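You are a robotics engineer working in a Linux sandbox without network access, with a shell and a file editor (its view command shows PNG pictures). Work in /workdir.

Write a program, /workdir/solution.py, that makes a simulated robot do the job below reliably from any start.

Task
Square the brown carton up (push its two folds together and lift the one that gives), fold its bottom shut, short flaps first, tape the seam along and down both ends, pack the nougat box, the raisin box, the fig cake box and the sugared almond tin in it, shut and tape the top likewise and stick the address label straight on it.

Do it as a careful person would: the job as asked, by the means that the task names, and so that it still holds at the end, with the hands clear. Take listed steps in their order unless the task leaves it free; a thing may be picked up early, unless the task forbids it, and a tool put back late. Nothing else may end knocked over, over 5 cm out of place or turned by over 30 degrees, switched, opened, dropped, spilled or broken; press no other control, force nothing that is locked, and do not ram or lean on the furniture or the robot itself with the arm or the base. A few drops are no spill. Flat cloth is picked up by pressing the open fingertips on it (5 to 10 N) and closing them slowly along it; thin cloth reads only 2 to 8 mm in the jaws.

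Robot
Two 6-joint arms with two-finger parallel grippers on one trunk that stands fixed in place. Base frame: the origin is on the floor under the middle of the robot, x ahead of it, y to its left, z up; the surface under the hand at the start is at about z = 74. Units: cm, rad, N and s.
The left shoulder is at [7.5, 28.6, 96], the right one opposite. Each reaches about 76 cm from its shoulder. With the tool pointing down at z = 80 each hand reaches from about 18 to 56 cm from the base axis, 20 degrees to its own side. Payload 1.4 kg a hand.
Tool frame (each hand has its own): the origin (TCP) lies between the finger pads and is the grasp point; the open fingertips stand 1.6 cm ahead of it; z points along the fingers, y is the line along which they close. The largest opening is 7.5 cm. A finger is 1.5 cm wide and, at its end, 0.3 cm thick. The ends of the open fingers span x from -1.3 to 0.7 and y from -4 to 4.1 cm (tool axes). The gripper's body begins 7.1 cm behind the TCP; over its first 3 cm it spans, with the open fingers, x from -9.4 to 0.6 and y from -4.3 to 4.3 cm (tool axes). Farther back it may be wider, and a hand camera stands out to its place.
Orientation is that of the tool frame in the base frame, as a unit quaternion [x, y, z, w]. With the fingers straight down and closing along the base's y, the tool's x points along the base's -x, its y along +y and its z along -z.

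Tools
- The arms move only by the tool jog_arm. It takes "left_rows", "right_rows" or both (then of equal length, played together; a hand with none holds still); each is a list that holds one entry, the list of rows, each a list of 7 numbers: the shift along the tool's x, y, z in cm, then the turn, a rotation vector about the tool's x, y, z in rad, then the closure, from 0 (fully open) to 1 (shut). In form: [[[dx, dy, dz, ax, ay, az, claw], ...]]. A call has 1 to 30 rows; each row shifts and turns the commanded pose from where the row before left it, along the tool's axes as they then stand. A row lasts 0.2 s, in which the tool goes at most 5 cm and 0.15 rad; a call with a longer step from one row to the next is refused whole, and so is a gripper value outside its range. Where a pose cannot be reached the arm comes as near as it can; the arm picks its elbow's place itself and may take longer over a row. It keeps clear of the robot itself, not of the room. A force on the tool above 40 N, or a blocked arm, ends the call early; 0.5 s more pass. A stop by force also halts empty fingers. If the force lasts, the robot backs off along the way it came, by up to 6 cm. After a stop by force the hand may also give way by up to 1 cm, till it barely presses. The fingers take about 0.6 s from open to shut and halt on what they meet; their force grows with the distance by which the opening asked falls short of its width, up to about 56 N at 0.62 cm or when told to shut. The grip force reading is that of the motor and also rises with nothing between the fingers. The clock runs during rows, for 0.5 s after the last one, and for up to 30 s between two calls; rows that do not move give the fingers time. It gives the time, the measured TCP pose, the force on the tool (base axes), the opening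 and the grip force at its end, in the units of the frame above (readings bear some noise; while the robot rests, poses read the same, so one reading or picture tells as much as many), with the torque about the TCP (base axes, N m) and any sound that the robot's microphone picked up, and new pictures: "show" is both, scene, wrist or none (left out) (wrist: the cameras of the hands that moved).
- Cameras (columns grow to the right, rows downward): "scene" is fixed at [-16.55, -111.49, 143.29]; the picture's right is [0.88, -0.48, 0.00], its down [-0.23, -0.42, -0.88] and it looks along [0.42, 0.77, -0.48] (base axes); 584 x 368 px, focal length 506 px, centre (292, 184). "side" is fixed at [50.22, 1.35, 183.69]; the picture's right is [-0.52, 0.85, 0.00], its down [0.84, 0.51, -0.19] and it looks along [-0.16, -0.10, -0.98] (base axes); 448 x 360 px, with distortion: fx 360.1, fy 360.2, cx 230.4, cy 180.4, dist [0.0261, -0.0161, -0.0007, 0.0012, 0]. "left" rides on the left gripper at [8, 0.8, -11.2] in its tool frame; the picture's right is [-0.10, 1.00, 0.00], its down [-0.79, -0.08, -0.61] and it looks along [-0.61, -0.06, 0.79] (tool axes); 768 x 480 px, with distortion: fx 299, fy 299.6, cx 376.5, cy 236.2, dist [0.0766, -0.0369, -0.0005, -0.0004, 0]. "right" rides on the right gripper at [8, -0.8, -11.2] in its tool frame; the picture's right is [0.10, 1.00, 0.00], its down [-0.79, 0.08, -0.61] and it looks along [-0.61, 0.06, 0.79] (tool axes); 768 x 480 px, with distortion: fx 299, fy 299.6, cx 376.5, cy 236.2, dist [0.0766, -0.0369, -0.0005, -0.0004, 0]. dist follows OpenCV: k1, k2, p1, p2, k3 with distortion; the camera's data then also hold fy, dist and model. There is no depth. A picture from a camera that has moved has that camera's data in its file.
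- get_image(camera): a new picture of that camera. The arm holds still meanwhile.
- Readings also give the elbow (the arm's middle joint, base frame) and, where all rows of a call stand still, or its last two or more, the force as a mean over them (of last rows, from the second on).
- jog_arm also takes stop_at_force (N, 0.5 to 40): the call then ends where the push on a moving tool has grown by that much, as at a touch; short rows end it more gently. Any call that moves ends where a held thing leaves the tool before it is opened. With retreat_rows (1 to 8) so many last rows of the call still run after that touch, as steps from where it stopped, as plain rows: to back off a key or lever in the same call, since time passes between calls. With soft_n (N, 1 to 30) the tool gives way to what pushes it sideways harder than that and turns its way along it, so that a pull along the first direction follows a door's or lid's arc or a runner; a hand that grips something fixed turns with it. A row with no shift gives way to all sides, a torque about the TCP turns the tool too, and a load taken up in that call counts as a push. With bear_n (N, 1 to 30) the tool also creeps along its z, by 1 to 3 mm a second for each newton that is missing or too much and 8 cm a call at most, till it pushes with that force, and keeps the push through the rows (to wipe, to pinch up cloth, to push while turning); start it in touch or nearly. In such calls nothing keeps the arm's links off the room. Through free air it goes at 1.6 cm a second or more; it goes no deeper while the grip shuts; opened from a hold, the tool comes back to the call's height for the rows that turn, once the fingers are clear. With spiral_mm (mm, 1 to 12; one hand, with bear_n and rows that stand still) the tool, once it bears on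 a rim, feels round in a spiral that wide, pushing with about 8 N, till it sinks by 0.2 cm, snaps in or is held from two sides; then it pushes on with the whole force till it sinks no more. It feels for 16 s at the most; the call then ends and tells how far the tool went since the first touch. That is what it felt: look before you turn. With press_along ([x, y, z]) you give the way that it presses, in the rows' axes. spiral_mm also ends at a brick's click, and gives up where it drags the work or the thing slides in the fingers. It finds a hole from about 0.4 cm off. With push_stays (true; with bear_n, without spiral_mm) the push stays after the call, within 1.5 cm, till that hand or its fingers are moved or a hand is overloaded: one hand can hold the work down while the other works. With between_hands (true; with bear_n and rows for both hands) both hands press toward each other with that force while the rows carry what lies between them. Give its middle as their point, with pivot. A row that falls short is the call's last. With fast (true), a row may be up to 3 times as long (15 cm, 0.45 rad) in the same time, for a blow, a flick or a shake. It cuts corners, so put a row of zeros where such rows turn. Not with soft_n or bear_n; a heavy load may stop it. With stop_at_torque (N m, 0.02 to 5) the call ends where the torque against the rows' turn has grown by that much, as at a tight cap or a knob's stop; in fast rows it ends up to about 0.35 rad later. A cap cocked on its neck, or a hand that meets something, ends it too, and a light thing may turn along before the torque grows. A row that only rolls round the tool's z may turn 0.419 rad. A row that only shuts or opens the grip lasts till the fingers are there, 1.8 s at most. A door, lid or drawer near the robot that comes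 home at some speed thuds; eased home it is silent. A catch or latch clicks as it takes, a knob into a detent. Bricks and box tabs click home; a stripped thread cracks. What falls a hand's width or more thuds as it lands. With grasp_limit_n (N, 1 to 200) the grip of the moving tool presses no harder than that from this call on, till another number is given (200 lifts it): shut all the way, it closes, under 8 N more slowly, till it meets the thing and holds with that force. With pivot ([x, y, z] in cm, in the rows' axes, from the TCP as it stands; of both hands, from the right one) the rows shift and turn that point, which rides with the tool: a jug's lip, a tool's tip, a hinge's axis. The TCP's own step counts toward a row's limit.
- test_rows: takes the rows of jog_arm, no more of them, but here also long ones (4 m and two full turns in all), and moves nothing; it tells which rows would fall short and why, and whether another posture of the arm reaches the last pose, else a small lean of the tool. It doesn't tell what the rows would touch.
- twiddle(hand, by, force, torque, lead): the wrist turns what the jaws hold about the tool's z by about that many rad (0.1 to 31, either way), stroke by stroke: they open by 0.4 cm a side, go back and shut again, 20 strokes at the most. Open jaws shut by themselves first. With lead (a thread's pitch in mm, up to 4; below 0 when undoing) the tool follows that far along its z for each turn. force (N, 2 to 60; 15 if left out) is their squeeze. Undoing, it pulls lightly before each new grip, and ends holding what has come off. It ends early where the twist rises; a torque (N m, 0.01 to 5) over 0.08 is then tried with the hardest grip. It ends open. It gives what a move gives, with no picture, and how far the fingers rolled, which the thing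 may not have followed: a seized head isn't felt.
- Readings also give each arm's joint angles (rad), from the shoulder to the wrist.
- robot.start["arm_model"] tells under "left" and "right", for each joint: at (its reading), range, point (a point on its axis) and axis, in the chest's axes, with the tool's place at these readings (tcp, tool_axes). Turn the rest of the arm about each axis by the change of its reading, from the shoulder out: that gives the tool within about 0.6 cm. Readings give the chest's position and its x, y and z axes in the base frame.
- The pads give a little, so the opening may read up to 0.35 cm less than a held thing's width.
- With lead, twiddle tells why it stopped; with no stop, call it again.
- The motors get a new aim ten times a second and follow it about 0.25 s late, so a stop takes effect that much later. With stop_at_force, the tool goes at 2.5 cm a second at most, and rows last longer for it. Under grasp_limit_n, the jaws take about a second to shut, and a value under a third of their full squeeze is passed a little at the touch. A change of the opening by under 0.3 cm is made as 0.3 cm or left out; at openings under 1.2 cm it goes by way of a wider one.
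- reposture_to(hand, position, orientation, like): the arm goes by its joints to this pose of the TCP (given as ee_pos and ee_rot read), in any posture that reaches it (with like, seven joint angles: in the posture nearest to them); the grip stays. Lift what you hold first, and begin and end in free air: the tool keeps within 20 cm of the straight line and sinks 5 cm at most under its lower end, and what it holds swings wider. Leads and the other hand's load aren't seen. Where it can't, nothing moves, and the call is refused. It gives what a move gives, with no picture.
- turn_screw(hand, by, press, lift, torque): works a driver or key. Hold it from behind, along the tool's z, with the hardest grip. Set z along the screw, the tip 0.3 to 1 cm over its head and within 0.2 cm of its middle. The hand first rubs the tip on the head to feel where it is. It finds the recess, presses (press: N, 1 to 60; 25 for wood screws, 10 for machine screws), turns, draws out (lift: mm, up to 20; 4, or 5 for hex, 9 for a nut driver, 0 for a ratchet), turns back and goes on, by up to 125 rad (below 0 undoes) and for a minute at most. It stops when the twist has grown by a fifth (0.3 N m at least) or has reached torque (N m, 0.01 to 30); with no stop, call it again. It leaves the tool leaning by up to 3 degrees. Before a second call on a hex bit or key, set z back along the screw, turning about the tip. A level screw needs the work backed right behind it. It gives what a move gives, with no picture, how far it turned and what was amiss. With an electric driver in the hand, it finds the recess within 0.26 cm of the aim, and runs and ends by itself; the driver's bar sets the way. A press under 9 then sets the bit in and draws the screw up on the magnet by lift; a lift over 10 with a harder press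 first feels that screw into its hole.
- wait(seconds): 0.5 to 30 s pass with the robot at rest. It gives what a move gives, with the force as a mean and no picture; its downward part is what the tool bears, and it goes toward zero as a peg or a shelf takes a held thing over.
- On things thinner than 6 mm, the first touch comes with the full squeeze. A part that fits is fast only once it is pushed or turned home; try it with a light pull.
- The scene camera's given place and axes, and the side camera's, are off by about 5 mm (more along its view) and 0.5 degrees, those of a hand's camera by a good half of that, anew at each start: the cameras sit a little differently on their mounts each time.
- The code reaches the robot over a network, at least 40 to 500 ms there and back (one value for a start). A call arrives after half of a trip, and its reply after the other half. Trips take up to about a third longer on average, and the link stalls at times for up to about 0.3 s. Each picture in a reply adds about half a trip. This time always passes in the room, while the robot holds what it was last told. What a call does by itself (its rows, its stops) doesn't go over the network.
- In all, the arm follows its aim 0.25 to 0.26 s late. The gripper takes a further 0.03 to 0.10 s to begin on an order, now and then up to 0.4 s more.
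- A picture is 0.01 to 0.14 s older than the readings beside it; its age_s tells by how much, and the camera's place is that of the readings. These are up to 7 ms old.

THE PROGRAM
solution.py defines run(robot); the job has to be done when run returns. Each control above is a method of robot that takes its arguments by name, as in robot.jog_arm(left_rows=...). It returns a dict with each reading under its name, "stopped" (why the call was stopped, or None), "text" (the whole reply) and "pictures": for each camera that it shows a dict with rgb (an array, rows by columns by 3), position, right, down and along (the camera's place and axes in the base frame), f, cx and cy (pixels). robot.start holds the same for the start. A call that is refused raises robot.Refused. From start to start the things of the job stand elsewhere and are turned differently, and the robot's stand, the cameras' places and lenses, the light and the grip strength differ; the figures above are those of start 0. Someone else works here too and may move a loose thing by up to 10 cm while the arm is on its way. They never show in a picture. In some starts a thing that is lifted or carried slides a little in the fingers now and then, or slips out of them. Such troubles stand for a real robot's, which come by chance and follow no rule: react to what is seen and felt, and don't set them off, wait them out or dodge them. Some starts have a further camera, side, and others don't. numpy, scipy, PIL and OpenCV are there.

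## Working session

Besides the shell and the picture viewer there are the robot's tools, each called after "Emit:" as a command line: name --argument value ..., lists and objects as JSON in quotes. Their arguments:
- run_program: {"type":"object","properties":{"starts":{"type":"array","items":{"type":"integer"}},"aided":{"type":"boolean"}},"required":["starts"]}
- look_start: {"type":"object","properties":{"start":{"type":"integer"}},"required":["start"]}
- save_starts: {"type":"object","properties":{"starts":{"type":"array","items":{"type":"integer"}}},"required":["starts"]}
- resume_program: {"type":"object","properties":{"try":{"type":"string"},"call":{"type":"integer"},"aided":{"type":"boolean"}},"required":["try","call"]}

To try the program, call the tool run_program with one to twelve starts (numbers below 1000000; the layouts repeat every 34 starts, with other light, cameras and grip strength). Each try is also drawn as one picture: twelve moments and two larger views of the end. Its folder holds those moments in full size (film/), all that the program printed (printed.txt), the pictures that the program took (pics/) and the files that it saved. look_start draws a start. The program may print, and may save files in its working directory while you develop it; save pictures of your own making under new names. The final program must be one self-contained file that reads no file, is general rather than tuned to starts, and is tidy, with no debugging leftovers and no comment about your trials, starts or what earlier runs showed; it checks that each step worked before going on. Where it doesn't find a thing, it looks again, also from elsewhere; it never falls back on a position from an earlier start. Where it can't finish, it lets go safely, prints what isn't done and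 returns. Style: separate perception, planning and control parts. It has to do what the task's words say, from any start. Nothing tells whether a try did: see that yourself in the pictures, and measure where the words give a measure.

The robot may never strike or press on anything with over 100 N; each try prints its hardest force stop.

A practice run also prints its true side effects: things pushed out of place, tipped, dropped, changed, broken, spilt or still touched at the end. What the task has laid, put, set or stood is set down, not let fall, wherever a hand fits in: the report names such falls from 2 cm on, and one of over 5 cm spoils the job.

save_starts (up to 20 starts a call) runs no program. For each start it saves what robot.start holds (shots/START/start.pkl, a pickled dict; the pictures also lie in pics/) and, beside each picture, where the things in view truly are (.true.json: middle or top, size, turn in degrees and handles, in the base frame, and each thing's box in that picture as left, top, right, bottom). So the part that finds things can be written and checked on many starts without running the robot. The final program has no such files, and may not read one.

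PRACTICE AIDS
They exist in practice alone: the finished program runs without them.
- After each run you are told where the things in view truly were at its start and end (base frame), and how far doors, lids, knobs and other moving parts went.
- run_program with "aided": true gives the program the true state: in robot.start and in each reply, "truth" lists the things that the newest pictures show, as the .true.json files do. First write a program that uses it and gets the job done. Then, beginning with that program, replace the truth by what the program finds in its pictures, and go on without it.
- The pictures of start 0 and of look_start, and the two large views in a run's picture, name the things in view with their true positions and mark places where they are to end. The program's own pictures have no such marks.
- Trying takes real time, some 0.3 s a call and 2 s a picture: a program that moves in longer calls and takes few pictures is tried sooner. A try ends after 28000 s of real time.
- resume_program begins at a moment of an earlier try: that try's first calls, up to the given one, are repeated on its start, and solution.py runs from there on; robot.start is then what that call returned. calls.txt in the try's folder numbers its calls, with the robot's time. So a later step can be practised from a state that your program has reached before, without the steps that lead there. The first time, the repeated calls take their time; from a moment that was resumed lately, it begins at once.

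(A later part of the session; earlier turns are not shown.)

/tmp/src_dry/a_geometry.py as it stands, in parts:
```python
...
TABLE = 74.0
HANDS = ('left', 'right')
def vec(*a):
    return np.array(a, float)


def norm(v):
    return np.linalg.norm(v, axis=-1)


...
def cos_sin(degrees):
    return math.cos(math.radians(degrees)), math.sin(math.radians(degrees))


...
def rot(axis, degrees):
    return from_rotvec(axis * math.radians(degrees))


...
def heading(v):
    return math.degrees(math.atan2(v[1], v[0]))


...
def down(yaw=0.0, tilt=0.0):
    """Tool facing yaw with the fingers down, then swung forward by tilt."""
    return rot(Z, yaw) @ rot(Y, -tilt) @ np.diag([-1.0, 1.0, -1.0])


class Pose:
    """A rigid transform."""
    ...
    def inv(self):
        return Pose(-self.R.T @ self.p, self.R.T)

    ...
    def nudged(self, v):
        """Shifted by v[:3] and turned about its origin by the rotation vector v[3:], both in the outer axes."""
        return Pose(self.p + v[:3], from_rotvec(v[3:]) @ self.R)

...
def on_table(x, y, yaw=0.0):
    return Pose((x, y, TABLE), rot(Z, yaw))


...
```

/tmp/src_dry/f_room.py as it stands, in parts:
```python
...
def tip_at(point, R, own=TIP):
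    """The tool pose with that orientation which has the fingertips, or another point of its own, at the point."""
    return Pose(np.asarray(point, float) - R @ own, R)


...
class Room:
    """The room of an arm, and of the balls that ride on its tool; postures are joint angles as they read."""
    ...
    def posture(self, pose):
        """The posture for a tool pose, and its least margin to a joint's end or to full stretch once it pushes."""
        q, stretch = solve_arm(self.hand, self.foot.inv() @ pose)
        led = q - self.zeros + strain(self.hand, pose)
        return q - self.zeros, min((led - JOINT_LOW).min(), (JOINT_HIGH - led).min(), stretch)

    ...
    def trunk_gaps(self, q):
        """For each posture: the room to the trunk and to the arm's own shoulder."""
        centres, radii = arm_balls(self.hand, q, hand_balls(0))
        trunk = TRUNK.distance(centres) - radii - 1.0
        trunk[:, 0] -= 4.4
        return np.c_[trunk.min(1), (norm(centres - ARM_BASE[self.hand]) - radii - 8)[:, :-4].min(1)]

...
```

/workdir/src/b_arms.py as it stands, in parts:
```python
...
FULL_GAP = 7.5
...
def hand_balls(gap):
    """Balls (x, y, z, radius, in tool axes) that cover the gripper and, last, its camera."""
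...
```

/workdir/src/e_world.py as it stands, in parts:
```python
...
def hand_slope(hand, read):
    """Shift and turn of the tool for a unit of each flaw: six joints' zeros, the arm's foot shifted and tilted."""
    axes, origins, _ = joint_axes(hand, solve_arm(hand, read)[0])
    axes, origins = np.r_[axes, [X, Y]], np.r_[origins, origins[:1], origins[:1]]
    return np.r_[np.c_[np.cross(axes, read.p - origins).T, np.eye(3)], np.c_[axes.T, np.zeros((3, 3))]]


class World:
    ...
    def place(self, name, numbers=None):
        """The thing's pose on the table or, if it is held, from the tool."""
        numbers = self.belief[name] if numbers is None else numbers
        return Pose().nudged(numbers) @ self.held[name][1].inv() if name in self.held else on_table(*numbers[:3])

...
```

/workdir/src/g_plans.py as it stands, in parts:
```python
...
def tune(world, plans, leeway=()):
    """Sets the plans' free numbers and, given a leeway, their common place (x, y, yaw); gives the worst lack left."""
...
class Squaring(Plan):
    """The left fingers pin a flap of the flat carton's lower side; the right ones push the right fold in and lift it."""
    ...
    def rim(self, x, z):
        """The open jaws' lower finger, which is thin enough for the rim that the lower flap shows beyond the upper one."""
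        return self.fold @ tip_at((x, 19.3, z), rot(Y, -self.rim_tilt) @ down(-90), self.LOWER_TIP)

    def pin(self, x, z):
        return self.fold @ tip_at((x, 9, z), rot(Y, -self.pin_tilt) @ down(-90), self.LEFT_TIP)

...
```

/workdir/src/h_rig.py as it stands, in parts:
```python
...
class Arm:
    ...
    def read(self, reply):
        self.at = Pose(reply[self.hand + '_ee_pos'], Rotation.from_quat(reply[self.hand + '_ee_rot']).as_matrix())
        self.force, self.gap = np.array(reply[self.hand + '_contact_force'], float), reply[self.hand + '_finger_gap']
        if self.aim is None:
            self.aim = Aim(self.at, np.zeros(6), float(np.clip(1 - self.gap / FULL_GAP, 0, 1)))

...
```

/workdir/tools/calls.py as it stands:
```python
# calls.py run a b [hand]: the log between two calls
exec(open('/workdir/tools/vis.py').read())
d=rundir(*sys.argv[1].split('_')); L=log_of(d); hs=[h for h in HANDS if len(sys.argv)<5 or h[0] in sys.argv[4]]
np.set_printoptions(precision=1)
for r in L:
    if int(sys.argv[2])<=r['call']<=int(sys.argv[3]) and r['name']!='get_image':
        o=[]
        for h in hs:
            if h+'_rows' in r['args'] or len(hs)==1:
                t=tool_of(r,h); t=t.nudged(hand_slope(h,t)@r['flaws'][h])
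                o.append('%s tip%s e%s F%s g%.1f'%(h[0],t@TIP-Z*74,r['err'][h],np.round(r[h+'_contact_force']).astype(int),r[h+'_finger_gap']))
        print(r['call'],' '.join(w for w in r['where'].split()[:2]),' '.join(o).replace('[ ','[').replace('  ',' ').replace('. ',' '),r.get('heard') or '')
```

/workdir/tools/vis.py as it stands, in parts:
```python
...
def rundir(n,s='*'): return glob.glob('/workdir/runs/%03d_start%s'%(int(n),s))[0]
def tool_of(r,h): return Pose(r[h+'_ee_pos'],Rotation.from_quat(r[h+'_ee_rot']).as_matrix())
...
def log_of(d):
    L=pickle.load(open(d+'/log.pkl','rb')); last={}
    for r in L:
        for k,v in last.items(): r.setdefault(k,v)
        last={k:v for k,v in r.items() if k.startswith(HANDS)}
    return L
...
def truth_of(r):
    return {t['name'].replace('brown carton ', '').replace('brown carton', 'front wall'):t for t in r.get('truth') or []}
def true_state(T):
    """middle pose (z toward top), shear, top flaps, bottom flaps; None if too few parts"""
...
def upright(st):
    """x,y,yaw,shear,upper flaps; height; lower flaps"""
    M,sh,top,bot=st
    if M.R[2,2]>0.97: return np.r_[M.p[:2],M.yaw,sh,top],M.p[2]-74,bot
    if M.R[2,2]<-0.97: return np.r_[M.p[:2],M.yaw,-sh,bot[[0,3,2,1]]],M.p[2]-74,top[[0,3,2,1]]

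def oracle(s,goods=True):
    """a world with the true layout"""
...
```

```bash
cd /workdir && cat > tools/pins.py <<'E'
exec(open('/workdir/tools/vis.py').read())
np.set_printoptions(precision=2)
for a in sys.argv[1:]:
    d=rundir(*a.split('_')); L=[r for r in log_of(d) if r['name']=='jog_arm']
    groups=[]
    for r in L:
        if not r['where'].startswith('crack'): continue
        st=true_state(truth_of(r))
        if not st: continue
        M=st[0]; sh=st[1]; F=on_table(*M.p[:2],heading(M.R[:,2]))@Pose((0,-(7.5-7.5*cos_sin(sh)[1]),0))
        p={h:F.inv()@(tool_of(r,h).nudged(hand_slope(h,tool_of(r,h))@r['flaws'][h])@Squaring.LOWER_TIP) for h in HANDS}
        hs=''.join(h[0] for h in HANDS if h+'_rows' in r['args'])
        if hs=='lr': groups.append([])
        if groups: groups[-1].append((r,F,sh,p,hs))
    for g in groups:
        left=[x for x in g[1:] if x[4]=='l' and x[0]['call']<min([y[0]['call'] for y in g if y[4]=='r']+[1e9])]
        if len(left)<3: continue
        k=max(range(len(left)-1),key=lambda i:left[i][0]['left_contact_force'][2]-0.01*i)
        F0=g[0][1]; t=left[k]; pin=left[-1]
        print('%s #%d table z%.2f F%.0f x%.1f| skim'%(a,t[0]['call'],t[3]['left'][2],t[0]['left_contact_force'][2],t[3]['left'][0]),' '.join('%.2f'%(x[3]['left'][2]-t[3]['left'][2]) for x in left[k+1:-1]),'x%.2f dyaw %.1f'%(left[-2][3]['left'][0],(F0.inv()@left[-2][1]).yaw))
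        print('     pin x%.2f dz%.2f F%s dyaw %.1f'%(pin[3]['left'][0],pin[3]['left'][2]-t[3]['left'][2],np.round(pin[0]['left_contact_force']),(F0.inv()@pin[1]).yaw),end=' ')
        for r,F,sh,p,hs in [x for x in g if x[4]=='r'][-4:]:
            m=pin[1].inv()@F; print('| sh%.0f d(%.1f %.1f %.0f) Lz%.2f'%(sh,*m.p[:2],m.yaw,p['left'][2]-t[3]['left'][2]),end=' ')
        print()
E
python3 tools/pins.py 118_54 118_44 112 113 114 108 | cut -c1-220
```

```text
118_54 #140 table z0.20 F5 x-13.3| skim 0.24 0.44 0.22 0.09 0.39 0.48 0.58 0.59 x-11.48 dyaw 0.0
     pin x-11.54 dz0.48 F[-4.  2. 17.] dyaw -2.0 | sh88 d(0.0 -0.0 -0) Lz0.49 | sh88 d(0.1 1.4 -0) Lz-0.19 | sh88 d(0.1 1.4 -0) Lz-0.18 | sh88 d(0.1 1.4 -0) Lz-0.18 
118_54 #214 table z0.17 F5 x-13.2| skim 0.72 0.60 0.39 0.31 0.32 0.15 0.06 0.44 x-11.82 dyaw -0.8
     pin x-12.34 dz-0.16 F[-1.  0. 12.] dyaw -2.3 | sh88 d(0.0 0.0 0) Lz-0.16 | sh88 d(0.0 0.1 -0) Lz-0.16 | sh88 d(0.0 0.3 -1) Lz-0.16 | sh88 d(0.1 0.5 -1) Lz-0.16 
118_54 #294 table z0.12 F5 x-13.1| skim 0.35 0.48 0.37 0.26 0.13 0.52 0.56 0.66 x-11.55 dyaw -0.6
     pin x-11.29 dz0.58 F[-2.  2. 12.] dyaw -1.5 | sh88 d(0.1 0.0 0) Lz0.58 | sh88 d(0.6 1.7 1) Lz1.26 | sh88 d(0.5 4.6 1) Lz1.53 | sh88 d(0.1 2.7 1) Lz0.52 
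118_54 #397 table z0.14 F7 x-13.1| skim 0.54 0.66 0.07 0.05 x-12.52 dyaw 0.0
     pin x-11.79 dz0.06 F[-1.  0. 12.] dyaw -0.1 | sh88 d(0.0 0.0 -0) Lz0.07 | sh46 d(0.2 0.4 1) Lz0.07 | sh80 d(0.6 5.2 -3) Lz-0.21 | sh80 d(0.6 5.2 -3) Lz-0.20 
118_54 #471 table z0.06 F7 x-13.2| skim 0.43 0.62 0.15 0.10 0.09 0.34 0.53 0.61 x-11.44 dyaw -0.1
     pin x-12.46 dz-0.20 F[-2.  0.  9.] dyaw -2.6 | sh80 d(0.0 0.0 0) Lz-0.20 | sh80 d(0.0 0.0 0) Lz-0.20 | sh80 d(0.0 0.0 0) Lz-0.20 | sh80 d(0.0 0.0 0) Lz-0.20 
118_44 #103 table z0.01 F5 x-13.2| skim 0.40 0.44 0.61 0.59 0.49 0.54 0.59 0.50 x-11.60 dyaw -0.9
     pin x-11.74 dz-0.02 F[-5.  0. 13.] dyaw -0.9 | sh88 d(0.0 -0.0 0) Lz-0.02 | sh48 d(0.1 0.1 0) Lz-0.02 | sh50 d(1.4 1.8 4) Lz0.42 | sh78 d(1.1 0.8 3) Lz-0.01 
112 #103 table z0.14 F5 x-13.6| skim 0.96 0.25 0.22 0.34 0.53 0.61 0.73 0.78 x-12.05 dyaw -1.4
     pin x-12.37 dz-0.05 F[-3. -0. 14.] dyaw -2.5 | sh88 d(0.1 0.0 0) Lz-0.05 | sh50 d(0.3 0.2 1) Lz-0.04 | sh45 d(1.0 1.1 3) Lz0.04 | sh77 d(0.9 0.8 3) Lz-0.05 
113 #125 table z0.16 F6 x-13.5| skim 0.41 0.66 0.30 0.43 0.61 0.54 0.62 0.66 x-11.81 dyaw -0.8
     pin x-12.07 dz-0.01 F[-4.  2. 12.] dyaw -2.5 | sh87 d(0.0 0.0 0) Lz-0.01 | sh46 d(0.1 0.0 0) Lz0.00 | sh48 d(1.0 1.3 3) Lz0.23 | sh77 d(0.2 0.2 0) Lz-0.01 
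114 #121 table z0.41 F5 x-13.2| skim 0.23 0.43 0.54 0.52 0.60 0.55 0.51 0.58 x-12.00 dyaw -1.3
     pin x-12.17 dz-0.02 F[-3.  3. 12.] dyaw -2.7 | sh87 d(0.1 0.0 0) Lz-0.01 | sh88 d(0.1 0.1 0) Lz-0.01 | sh88 d(0.1 0.1 0) Lz-0.02 | sh88 d(0.1 0.1 0) Lz-0.02 
114 #237 table z0.29 F4 x-13.3| skim 0.26 0.54 0.54 0.53 0.65 0.54 x-12.13 dyaw -0.0
     pin x-12.20 dz-0.02 F[-3.  2. 12.] dyaw -0.9 | sh87 d(0.1 0.0 -0) Lz-0.01 | sh47 d(0.2 0.2 0) Lz0.02 | sh49 d(1.2 2.3 3) Lz0.30 | sh79 d(0.5 1.3 -0) Lz0.04 
108 #97 table z-0.21 F5 x-13.4| skim 0.88 0.34 0.37 0.39 0.52 0.59 0.66 0.67 x-12.03 dyaw -0.9
     pin x-12.12 dz0.14 F[-3.  1. 13.] dyaw -2.4 | sh88 d(0.0 -0.0 0) Lz0.12 | sh87 d(0.0 -0.0 0) Lz0.12 | sh51 d(0.1 0.0 0) Lz0.14 | sh78 d(0.1 0.0 0) Lz0.11 
```

```bash
cd /workdir && cat > /tmp/a.py <<'E'
exec(open('/workdir/tools/vis.py').read())
def rim2(self,x,z):
    return self.fold @ tip_at((x, 20.0, z), rot(Y, -self.rim_tilt) @ down(90), vec(-0.25, FULL_GAP / 2, 1.6))
old=Squaring.rim
for s in (20,26,10,16,6,19,0,8,23,24):
    W=oracle(s); W.floor=TABLE; o=[]
    for f in (old,rim2):
        Squaring.rim=f
        p=Squaring(on_table(49.5,-9,0)); l=tune(W,[p],vec(8,10,12))
        room=Room(W,'left',hand_balls(7.5)); q,m=room.posture(p.rim(-9,0.2))
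        o.append('lack %.1f at %s %.0f tilt %.0f q%s trunk %.1f'%(l,p.place.p[:2].round(1),p.place.yaw,p.rim_tilt,q[3:],room.trunk_gaps(q[None]).min()))
    print(s,' | '.join(o))
E
time python3 /tmp/a.py; sed -n 1,60p src/a_geometry.py | grep -n -A6 "def down"
```

```text
20 lack 4.9 at [45.2 -8.3] -24 tilt 54 q[-1.06  0.24 -1.39] trunk 2.0 | lack 5.1 at [45.5 -8.2] -23 tilt 56 q[-1.2  -0.02  1.56] trunk 3.1
26 lack 2.9 at [ 51.2 -17.2] -8 tilt 55 q[-0.46  0.68 -0.97] trunk 4.5 | lack 3.7 at [ 49.4 -16.9] -12 tilt 55 q[-0.86  0.46  1.92] trunk 3.9
10 lack 1.9 at [ 47.5 -19.8] -15 tilt 55 q[-0.57  0.6  -1.07] trunk 3.1 | lack 2.0 at [ 47.6 -19.7] -15 tilt 55 q[-0.85  0.45  1.91] trunk 3.7
16 lack 2.1 at [ 47.5 -31. ] -29 tilt 55 q[-0.45  0.41 -1.26] trunk 6.7 | lack 2.1 at [ 47.5 -31. ] -29 tilt 55 q[-0.61  0.26  1.76] trunk 9.7
6 lack 2.5 at [ 49.5 -19.8] -12 tilt 55 q[-0.49  0.64 -1.03] trunk 4.0 | lack 1.4 at [ 48. -20.] -14 tilt 59 q[-0.96  0.51  1.91] trunk 2.3
19 lack 2.0 at [ 47.6 -30.7] -29 tilt 55 q[-0.46  0.41 -1.26] trunk 6.7 | lack 2.0 at [ 47.6 -30.7] -29 tilt 55 q[-0.62  0.26  1.76] trunk 9.7
0 lack 1.0 at [ 53.5 -20.1] -1 tilt 55 q[-0.14  0.79 -0.79] trunk 5.9 | lack 1.0 at [ 47.4 -23.3] -21 tilt 55 q[-0.79  0.34  1.82] trunk 6.0
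8 lack 0.0 at [ 49.5 -10.6] 0 tilt 55 q[-0.42  0.79 -0.79] trunk 2.7 | lack 0.1 at [ 51.  -10.6] -8 tilt 55 q[-0.98  0.43  1.89] trunk 3.3
23 lack 1.6 at [ 47.6 -36.5] -36 tilt 55 q[-0.33  0.3  -1.35] trunk 9.4 | lack 1.6 at [ 47.6 -36.5] -36 tilt 55 q[-0.45  0.15  1.68] trunk 13.6
24 lack 0.5 at [ 52.8 -22.8] -12 tilt 55 q[-0.38  0.62 -1.05] trunk 6.6 | lack 0.3 at [ 52.1 -22.3] -14 tilt 55 q[-0.71  0.44  1.9 ] trunk 7.2
real	0m34.383s
user	0m34.188s
sys	0m0.066s
```

```bash
cd /workdir && cut -c1-230 runs/118_start44/trace.txt | grep -v -E "heard|== mark" | sed -n '/>> pack the nougat/,$p' | head -40; python3 tools/calls.py 118_44 683 706 lr | cut -c1-170
```

```text
#460 >> pack the nougat box
#465 see carton rss [42.6 -5.8 12.3 -0.9 -0.2 -0.3 2.7 -0.4] -> [42.6 -5.7 12.3 -1 0 -0.7 2.6 0.8] 110 0.84 TRUE [42.6 -5.6 79 ] yaw -167 sh 0 up[1 -1 -1 -1] low[90 nan nan 90] 0s
#478 see nougat box lss [33 41 0] -> [33.1 40.9 -0.2] 38 0.81 TRUE [33.2 40.8 75.2] y0.0 t0 0s
#492 see carton lss [40 -2.5 55 -1 0 -0.7 2.6 0.8] -> [39.9 -2.5 55.5 -0.1 -2.3 -0.4 4.1 0.3] 85 0.80 TRUE [39.9 -2.2 79 ] yaw -125 sh 0 up[1 -1 -1 -1] low[90 90 nan nan] nougat box [-0.6 -0.1 0.2 0 1.8 -0.1] 27 0.72 0s
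#505 >> pack the fig cake box
#509 see fig cake box lss [41.5 27.9 3.7] -> [41.5 27.9 3.6] 28 0.92 TRUE [41.2 27.9 75.5] y-176.0 t0 0s
#522 see carton lss [39.9 -2.5 55.5 -0.1 -2.3 -0.4 4.2 0.3] -> [40.1 -2.4 54.4 0.1 -0.1 0.9 0.8 -1.3] 90 0.79 TRUE [40.1 -2.2 79 ] yaw -126 sh 0 up[-1 -1 -1 -1] low[90 90 nan nan] fig cake box [0.1 0.1 -0.1 -0.1 -0.5 0.4] 18 0.69 
#533 >> pack the raisin box
#537 see raisin box lss [35 18 -40.2] -> [35 18.1 -40.2] 34 0.85 TRUE [34.8 18.1 75.8] y-40.0 t0 0s
#556 see raisin box lss [34 30 0] -> [33.7 30.1 0.2] 30 0.80 TRUE [33.5 30.1 75.8] y0.0 t0 0s
#570 see carton lss [40.1 -2.4 54.4 0.1 -0.1 0.9 0.9 -1.3] -> [39.7 -2.4 55.1 -0.5 -3.4 0.5 3.4 -1.4] 99 0.82 TRUE [39.8 -1.9 79 ] yaw -125 sh 0 up[-1 -1 -1 -1] low[nan 90 90 nan] raisin box [0.2 -0 -0.2 0 -0.3 -0.1] 24 0.90 0s
#583 >> pack the sugared almond tin
#588 see sugared almond tin lss [45 41 0] -> [44.3 40.4 0 ] 20 0.62 TRUE [43.9 40.5 76.9] y-23.0 t0 0s
#603 see carton lss [39.7 -2.4 55.1 -0.5 -3.4 0.5 3.4 -1.4] -> [39.4 -2.1 56 -0.5 -3.1 0.7 3.8 -0.6] 96 0.83 TRUE [39.5 -1.6 79 ] yaw -124 sh 0 up[-1 -1 -1 -1] low[nan 90 90 nan] sugared almond tin [0.1 -0 -0.4 0.1 -0.6 0 ] 17 0.8
#612 >> crease one short top flap
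#617 see carton rss [39.4 -2.1 56 -0.5 -3.1 0.7 3.8 -0.6] -> [39.6 -2.1 56.8 -0.8 -2.4 0.2 3.2 -0.4] 103 0.79 TRUE [39.7 -1.8 79 ] yaw -123 sh 0 up[-1 -1 -1 -1] low[90 nan nan 90] 0s
#632 see carton lss [41.9 -3.7 64.6 -0.8 -2.4 0.2 3.2 -0.4] -> [41.2 -3.6 64.6 0.8 -1.1 2.4 0.9 0.6] 85 0.78 TRUE [41.1 -3.2 79 ] yaw -115 sh 0 up[-1 -1 -1 1] low[90 90 nan 90] 0s
#642 >> crease the other short top flap
#646 see carton lss [41.2 -3.6 64.6 0.8 -1.1 2.4 28 0.6] -> [41.3 -3.5 65 -0.6 0.4 2.3 26.9 0.4] 97 0.79 TRUE [41.1 -3.4 79 ] yaw -115 sh 0 up[26 -1 -1 1] low[nan nan 90 90] 0s
#655 >> fold the short top flaps
#661 see carton lrss [41.3 -3.5 65 -0.6 28 2.3 26.9 0.4] -> [41.1 -3.5 63.8 -0.2 25.2 2.9 25.3 0.8] 136 0.79 TRUE [40.9 -3.4 79 ] yaw -116 sh 0 up[26 -1 26 1] low[90 nan 90 nan] 0s
#678 see carton lrss [41.3 -3.5 65 -0.2 70 2.9 70 0.8] -> [40.6 -2.9 66.8 -0.6 66.1 0.2 63.2 0.6] 136 0.78 TRUE [40.4 -2.7 79 ] yaw -113 sh 0 up[63 -1 66 -1] low[90 nan 90 nan] 0s
#678 >> bend one long top flap in
#683 see carton rss [40.6 -2.9 66.8 -0.6 66.1 0.2 63.2 0.6] -> [40.6 -2.9 66.8 -0.1 66.3 -0.6 62.3 -0.1] 113 0.79 TRUE [40.4 -2.7 79 ] yaw -113 sh 0 up[63 -1 66 -1] low[90 90 nan 90] 0s
#703 !! stopped in row 2 (right hand): the force on the tool passed its limit at 48 N (the readings are from after the bend_long:2421 tuck:2443 insist:2163
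#703 TROUBLE stopped in row 2 (right hand): the force on the tool passed its limit at 48 N (the readings are from after the stop); the commanded pose is now the measured one bend_long:2421 tuck:2443 insist:2163 TRUE [44.1 -4.2 79.
#703 RETRY after None
#718 see carton lrss [41.9 -3.7 64.6 -0.1 86 37 86 -0.1] -> [43.1 -7.5 92.5 -0.2 64.2 0.8 63.6 -4.5] 168 0.79 TRUE [42.9 -7.3 79 ] yaw -87 sh -0 up[63 -7 66 1] low[90 nan nan nan] 11s
#718 TROUBLE the right hand cannot reach its place approach:2216 take_long:2408 tuck:2437 TRUE [42.9 -7.3 79 ] yaw -87 sh -0 up[63 -7 66 1] low[90 nan nan nan]
#718 RETRY after None
#724 see carton lrss [43.1 -7.5 92.5 -0.2 64.2 0.8 63.6 -4.5] -> [43.1 -7.5 92.6 -0.2 63.5 1 61.6 -5.3] 168 0.79 TRUE [42.9 -7.3 79 ] yaw -87 sh -0 up[63 -7 66 1] low[90 nan nan nan] 0s
#724 TROUBLE the right hand cannot reach its place approach:2216 take_long:2408 tuck:2437 TRUE [42.9 -7.3 79 ] yaw -87 sh -0 up[63 -7 66 1] low[90 nan nan nan]
#724 RETRY after None
#730 see carton lrss [43.1 -7.5 92.6 -0.2 63.5 1 61.6 -5.3] -> [43.1 -7.5 92.6 -0.5 63.8 1.1 63.3 -12.2] 174 0.79 TRUE [42.9 -7.3 79 ] yaw -87 sh -0 up[63 -7 66 1] low[90 nan nan nan] 0s
#730 TROUBLE the right hand cannot reach its place approach:2216 take_long:2408 tuck:2437 TRUE [42.9 -7.3 79 ] yaw -87 sh -0 up[63 -7 66 1] low[90 nan nan nan]
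#730 RETRY after None
#736 see carton lrss [43.1 -7.5 92.6 -0.5 63.8 1.1 63.3 -12.2] -> [43 -7.5 92.6 -0.4 63.4 1.5 61.4 -13.6] 169 0.79 TRUE [42.9 -7.3 79 ] yaw -87 sh -0 up[63 -7 66 1] low[90 nan nan nan] 0s
#736 TROUBLE the right hand cannot reach its place approach:2216 take_long:2408 tuck:2437 TRUE [42.9 -7.3 79 ] yaw -87 sh -0 up[63 -7 66 1] low[90 nan nan nan]
#736 END 21 bend one long top flap in Trouble('the right hand cannot reach its place') take_long:2408 approach:2216 travel:2036 check:2902 check:1810
684 approach:2221 take_long:2408 r tip[28.1 -12.7 16.8] e[-0  0.1 -0.2] F[1 -1 0] g4.1 
685 approach:2221 take_long:2408 r tip[28.1 -12.6 16.9] e[0 -0 -0.2] F[0 -1 -1] g4.1 
686 approach:2221 take_long:2408 r tip[28.2 -12.5 16.6] e[-0 -0  0.1] F[1 0 0] g4.1 
687 take_long:2409 tuck:2437 r tip[30.4 -7.1 13.9] e[0.1 0.1 0.4] F[-1 -1 1] g4.1 
688 take_long:2409 tuck:2437 r tip[30.6 -6.9 14 ] e[-0.1 -0.1 0.2] F[0 0 -1] g4.1 
689 take_long:2409 tuck:2437 r tip[30.5 -7 14.2] e[-0 -0.1 0.1] F[0 0 0] g4.1 
690 take_long:2410 tuck:2437 r tip[30.8 -7.2 14.5] e[-0.1 0 -0.2] F[-1 0 -1] g0.2 
691 take_long:2415 tuck:2437 r tip[31 -7.4 14.4] e[0.8 -0.1 -0.2] F[-3 -3 3] g0.2 
692 take_long:2415 tuck:2437 r tip[31.6 -7.3 14.4] e[0.2 -0.3 -0.1] F[-4 -1 5] g0.2 
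693 take_long:2415 tuck:2437 r tip[31.7 -7.3 14.4] e[0.1 -0.2 -0.1] F[-5 -1 6] g0.3 
694 tuck:2438 insist:2163 l tip[49.9 7.5 15.5] e[-0.2 0 -0.1] F[0 0 0] g0.0 
695 tuck:2439 insist:2163 l tip[42.6 -10.9 15.6] e[-0.9 0.1 -0.7] F[-2 2 1] g0.0 
696 tuck:2439 insist:2163 l tip[42.7 -11.1 15.6] e[-1  0.2 -0.6] F[2 0 6] g0.0 
697 tuck:2439 insist:2163 l tip[42.5 -11  15.5] e[-0.7 0.1 -0.5] F[3 2 6] g0.0 
698 tuck:2440 insist:2163 l tip[44.9 -12.2 14 ] e[-3  1.2 -4.8] F[0 3 15] g0.0 
699 bend_long:2421 tuck:2441 r tip[34.1 -8.2 15.8] e[-1.2 0 -1.9] F[-14 -8 16] g0.4 
700 bend_long:2421 tuck:2441 r tip[34.9 -8.2 16.2] e[-0.9 -0.4 -2.9] F[-15 -5 20] g1.3 
701 tuck:2442 insist:2163 l tip[50.8 9.2 14.3] e[0.2 -0.1 0.1] F[-3 0 0] g0.0 
702 bend_long:2421 tuck:2443 r tip[36.3 -9.8 14.7] e[-1.6 0.8 -2.3] F[-13 -10 23] g1.7 
703 bend_long:2421 tuck:2443 r tip[37 -10.4 15.5] e[0 0 0.] F[-6 -8 6] g1.3 
704 back_off:2185 insist:2167 l tip[50.8 9.2 14.5] e[0 -0.1 0.3] F[1 0 -2] g0.0 
705 back_off:2186 insist:2167 l tip[50.8 9.2 14.6] e[-0 -0.1 0.3] F[-1 -1 -1] g0.0 
706 back_off:2197 insist:2167 l tip[50.9 13.9 20.3] e[-0 -0.2 0.2] F[0 0 -1] g0.0 
```

```bash
cd /workdir && python3 - <<'E'
exec(open('/workdir/tools/vis.py').read())
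L=log_of(rundir(118,44))
for r in L:
    if 505<=r['call']<=533 and r['name']!='get_image':
        T=truth_of(r); t=T.get('fig cake box')
        print(r['call'],r['where'].split()[0],np.round(r['left_contact_force']),r['left_finger_gap'],r['left_gripper_force'],r['args'].get('grasp_limit_n'),r.get('heard') or '',t and t['centre'])
print(t)
for r in L:
    if 689<=r['call']<=703:
        st=true_state(truth_of(r)); 
        if st: print(r['call'],upright(st))
print([ (r['call'],r['heard']) for r in L if r.get('heard') and 'rip' not in r['heard']])
E
```

```text
505 pack:2543 [-1.  1. -1.] 6.08 0.0 None  [41.2, 27.9, 75.5]
506 approach:2216 [-1. -1.  0.] 7.48 0.0 None  [41.2, 27.9, 75.5]
510 approach:2221 [0. 0. 0.] 7.48 0.0 None  [41.2, 27.9, 75.5]
511 approach:2221 [-0. -0.  0.] 7.48 0.0 None  [41.2, 27.9, 75.5]
512 approach:2221 [-2. -1. -0.] 7.48 0.1 None  [41.2, 27.9, 75.5]
513 take:2471 [-1.  1.  0.] 7.48 0.1 None  [41.2, 27.9, 75.5]
514 take:2471 [-0.  0.  0.] 7.48 0.0 None  [41.2, 27.9, 75.5]
515 take:2471 [ 1. -1.  0.] 7.48 0.0 None  [41.2, 27.9, 75.5]
516 take:2472 [-2.  0. -0.] 7.48 0.1 None  [41.2, 27.9, 75.5]
517 take:2473 [-1. -0.  2.] 4.52 17.6 22 crack [41.3, 27.8, 75.5]
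518 take:2477 [-0.  0. -2.] 4.52 17.5 None  [41.5, 27.8, 83.3]
519 approach:2216 [ 2. -1. -0.] 4.52 17.4 None  [38.8, -7.2, 98.5]
523 approach:2221 [-2.  1. -1.] 4.52 17.6 None  [38.7, -7.4, 98.5]
524 approach:2221 [-2.  2. -2.] 4.52 17.3 None  [38.9, -7.5, 98.7]
525 approach:2221 [-0.  0. -2.] 4.52 18.2 None  [38.9, -7.5, 98.7]
526 lower:2483 [ 0. -0. -0.] 4.52 17.9 None  [38.8, -7.4, 95.4]
527 lower:2483 [-2.  1. -2.] 4.52 17.8 None  [37.9, -6.9, 87.9]
528 lower:2483 [-2.  2. -2.] 4.52 17.8 None  [37.3, -6.4, 84.3]
529 lower:2483 [-0. -0. -1.] 4.52 17.7 None  [35.7, -5.2, 79.3]
530 lower:2487 [0. 0. 0.] 4.48 18.0 None  [35.6, -5.1, 76.4]
531 lower:2489 [-0.  1.  3.] 4.48 18.1 None  [35.6, -5.1, 76.4]
532 pack:2542 [-0.  0.  1.] 5.84 0.0 None  [35.5, -5.0, 76.2]
533 pack:2543 [ 0. -0. -0.] 5.84 0.1 None  [35.5, -5.0, 76.2]
{'name': 'fig cake box', 'centre': [35.5, -5.0, 76.2], 'size': [8.0, 5.0, 3.0], 'yaw': -126.0, 'tilt': 0, 'foot_top_z': [74.7, 77.7]}
689 (array([  40.44,   -2.74, -112.83,    0.1 ,   63.3 ,   -0.8 ,   65.6 ,   -1.4 ]), np.float64(5.009356731500375), array([89.7, 90. ,  nan, 90. ]))
690 (array([  40.24,   -2.78, -113.44,    0.1 ,   63.3 ,   -0.8 ,   65.5 ,    4.7 ]), np.float64(5.008249853179777), array([89.7, 90. ,  nan, 90. ]))
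691 (array([  40.55,   -3.08, -113.44,    0.1 ,   63.3 ,   -0.8 ,   65.5 ,    4.3 ]), np.float64(5.008039064131381), array([89.7, 90. ,  nan, 90. ]))
692 (array([  41.04,   -2.81, -113.67,    0.1 ,   63.3 ,   -0.8 ,   65.5 ,    4.3 ]), np.float64(5.009283528743069), array([89.7, 90. ,  nan, 90. ]))
693 (array([  41.03,   -2.82, -113.6 ,    0.1 ,   63.3 ,   -0.8 ,   65.5 ,    5.  ]), np.float64(5.011946538480927), array([89.7, 90. ,  nan, 90. ]))
694 (array([  41.03,   -2.79, -113.31,    0.1 ,   63.3 ,   -0.8 ,   65.5 ,    5.  ]), np.float64(5.007299804686838), array([89.7,  nan,  nan, 90. ]))
695 (array([  41.58,   -3.37, -114.83,    0.1 ,   63.3 ,   -1.7 ,   65.5 ,    4.8 ]), np.float64(5.010156651834748), array([89.7, 90. ,  nan, 90. ]))
696 (array([  41.58,   -3.37, -114.82,    0.1 ,   63.3 ,   -2.7 ,   65.5 ,    4.8 ]), np.float64(5.0103775974655065), array([89.7, 90. ,  nan, 90. ]))
697 (array([  41.58,   -3.37, -114.87,    0.1 ,   63.3 ,   -0.6 ,   65.5 ,    4.8 ]), np.float64(5.011023884063661), array([89.7, 90. ,  nan, 90. ]))
698 (array([  41.58,   -3.38, -114.93,    0.1 ,   63.3 ,  -21.6 ,   65.6 ,    4.8 ]), np.float64(5.010278571128609), array([89.7, 90. ,  nan, 90. ]))
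699 (array([  42.41,   -3.31, -113.89,   -0.1 ,   63.5 ,  -10.7 ,   66.9 ,    6.6 ]), np.float64(5.828386827041754), array([89.7, 90. ,  nan, 90. ]))
700 (array([  42.89,   -3.36, -112.14,   -0.1 ,   63.7 ,   -7.6 ,   67.7 ,    6.8 ]), np.float64(6.100836295820756), array([89.7, 90. ,  nan, 90. ]))
701 (array([  43.26,   -2.8 , -106.57,   -0.2 ,   64.2 ,   -7.7 ,   68.6 ,    6.9 ]), np.float64(5.737308233261402), array([89.7,  nan,  nan, 90. ]))
702 (array([ 44.26,  -3.77, -99.4 ,  -0.2 ,  64.4 ,  -7.6 ,  68.9 ,   7.  ]), np.float64(5.279447427124055), array([89.7,  nan,  nan, 90. ]))
703 (array([ 44.56,  -4.09, -96.72,  -0.2 ,  64.2 ,  -7.6 ,  68.8 ,   6.9 ]), np.float64(5.229728537604217), array([89.7,  nan,  nan, 90. ]))
[(396, 'snap'), (517, 'crack')]
```

```bash
cd /workdir; python3 - <<'E'
exec(open('/workdir/tools/vis.py').read())
for d in sorted(glob.glob('/workdir/runs/*')):
    n=int(d.split('/')[-1][:3])
    if n<84 or not os.path.exists(d+'/log.pkl'): continue
    try: L=log_of(d)
    except Exception as e: continue
    o=[]
    for r in L:
        lim=r.get('args',{}).get('grasp_limit_n')
        if lim and 'left_rows' in r['args'] and r['left_finger_gap']>3.5: o.append('%s:%.2f/%.0f%s'%(lim,r['left_finger_gap'],r['left_gripper_force'],r.get('heard') or ''))
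    if o: print(d[-12:],' '.join(o))
E
```

```text
/084_start42 12:4.82/10 12:5.11/11
/085_start42 16:5.11/11
/088_start42 16:5.09/12 16:4.85/12 16:4.97/10 16:5.11/16
/098_start42 16:4.82/13
/104_start42 16:5.06/12 16:4.82/12 16:4.92/15
/105_start42 16:4.92/15 16:5.09/15
/106_start38 16:4.83/12 16:5.02/12
/110_start38 16:5.05/11 16:4.83/13 16:5.43/11 16:4.90/16 16:5.09/14
/112_start43 22:4.96/17 22:4.80/18 22:5.06/18 22:4.83/18 22:4.96/17 22:5.09/18
/113_start58 22:4.78/17 22:4.90/17 22:4.99/17
/114_start57 22:4.81/18 22:4.89/21 22:4.89/22
/117_start57 22:5.07/19 22:4.81/18 22:4.81/20 22:4.94/21 22:5.07/20
/118_start44 22:5.00/19 22:5.04/21 22:5.00/20 22:4.52/18crack 22:4.88/20 22:4.88/20 22:5.08/19
/118_start54 22:4.71/17 22:5.02/18 22:4.90/18 22:4.90/18
```

```bash
cd /workdir && python3 - <<'E'
exec(open('/workdir/tools/vis.py').read())
for a in ('112','113','116','117','118_44','110','115'):
    L=log_of(rundir(*a.split('_')))
    o=[]
    for r in L:
        w=r['where'].split()
        if r['name']=='jog_arm' and w[0].startswith('tuck') and 'left_rows' in r['args']: o.append('L%.1f/%.0f'%(norm(r['err']['left']),norm(r['left_contact_force'])))
        if r['name']=='jog_arm' and w[0].startswith('bend_long'): o.append('R%.1f/%.0f'%(norm(r['err']['right']),norm(r['right_contact_force'])))
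    print(a,' '.join(o))
E
```

```text
112 L0.1/4 L0.4/3 L0.6/3 L0.7/0 L0.5/4 R0.5/4 R0.5/4 L0.2/2 R0.4/5 R0.4/7 R0.8/4 R1.4/3 R0.3/4 L0.3/2 L0.5/2 L0.3/2 L0.3/1 L0.3/4 R0.4/6 R0.4/6 L0.2/3 R0.5/7 R0.5/6 R0.3/4 R0.2/3 R0.1/3
113 L0.4/2 L0.4/1 L0.1/3 L0.1/4 R0.4/4 R0.4/3 L0.4/3 R0.3/2 R0.4/6 R0.9/4 R0.9/2 R0.2/4
116 L0.3/1 L0.2/1 L0.1/2 L0.3/5 R0.5/4 R0.5/3 L0.1/3 R0.4/3 R0.3/7 R1.0/2 R2.4/3 R0.4/9
117 L0.4/3 L0.4/3 L0.1/2 L0.6/6 R0.5/4 R0.4/3 L0.2/2 R0.6/2 R0.7/1 R0.2/4 R0.4/2 R0.4/1
118_44 L0.2/1 L0.3/2 L0.3/1 L0.3/1 L0.5/3 R0.2/3 R0.1/2 L0.1/2 R0.5/2 R1.0/6 R0.9/3 R2.9/4 R0.7/10 L0.2/0 L1.1/3 L1.2/7 L0.9/7 L5.7/15 R2.2/23 R3.0/26 L0.3/3 R2.9/29 R0.0/12
110 L0.2/3 L0.4/3 L0.2/2 L0.1/2 L0.8/6 R0.2/4 R0.2/3 L0.2/3 R0.4/2 R0.2/3 R0.5/6 R0.7/7 R0.7/10
115 L0.3/2 L0.1/2 L0.2/5 R0.6/3 R0.5/3 L0.2/1 R0.5/3 R0.2/7 R0.9/2 R1.2/2 R0.4/5
```

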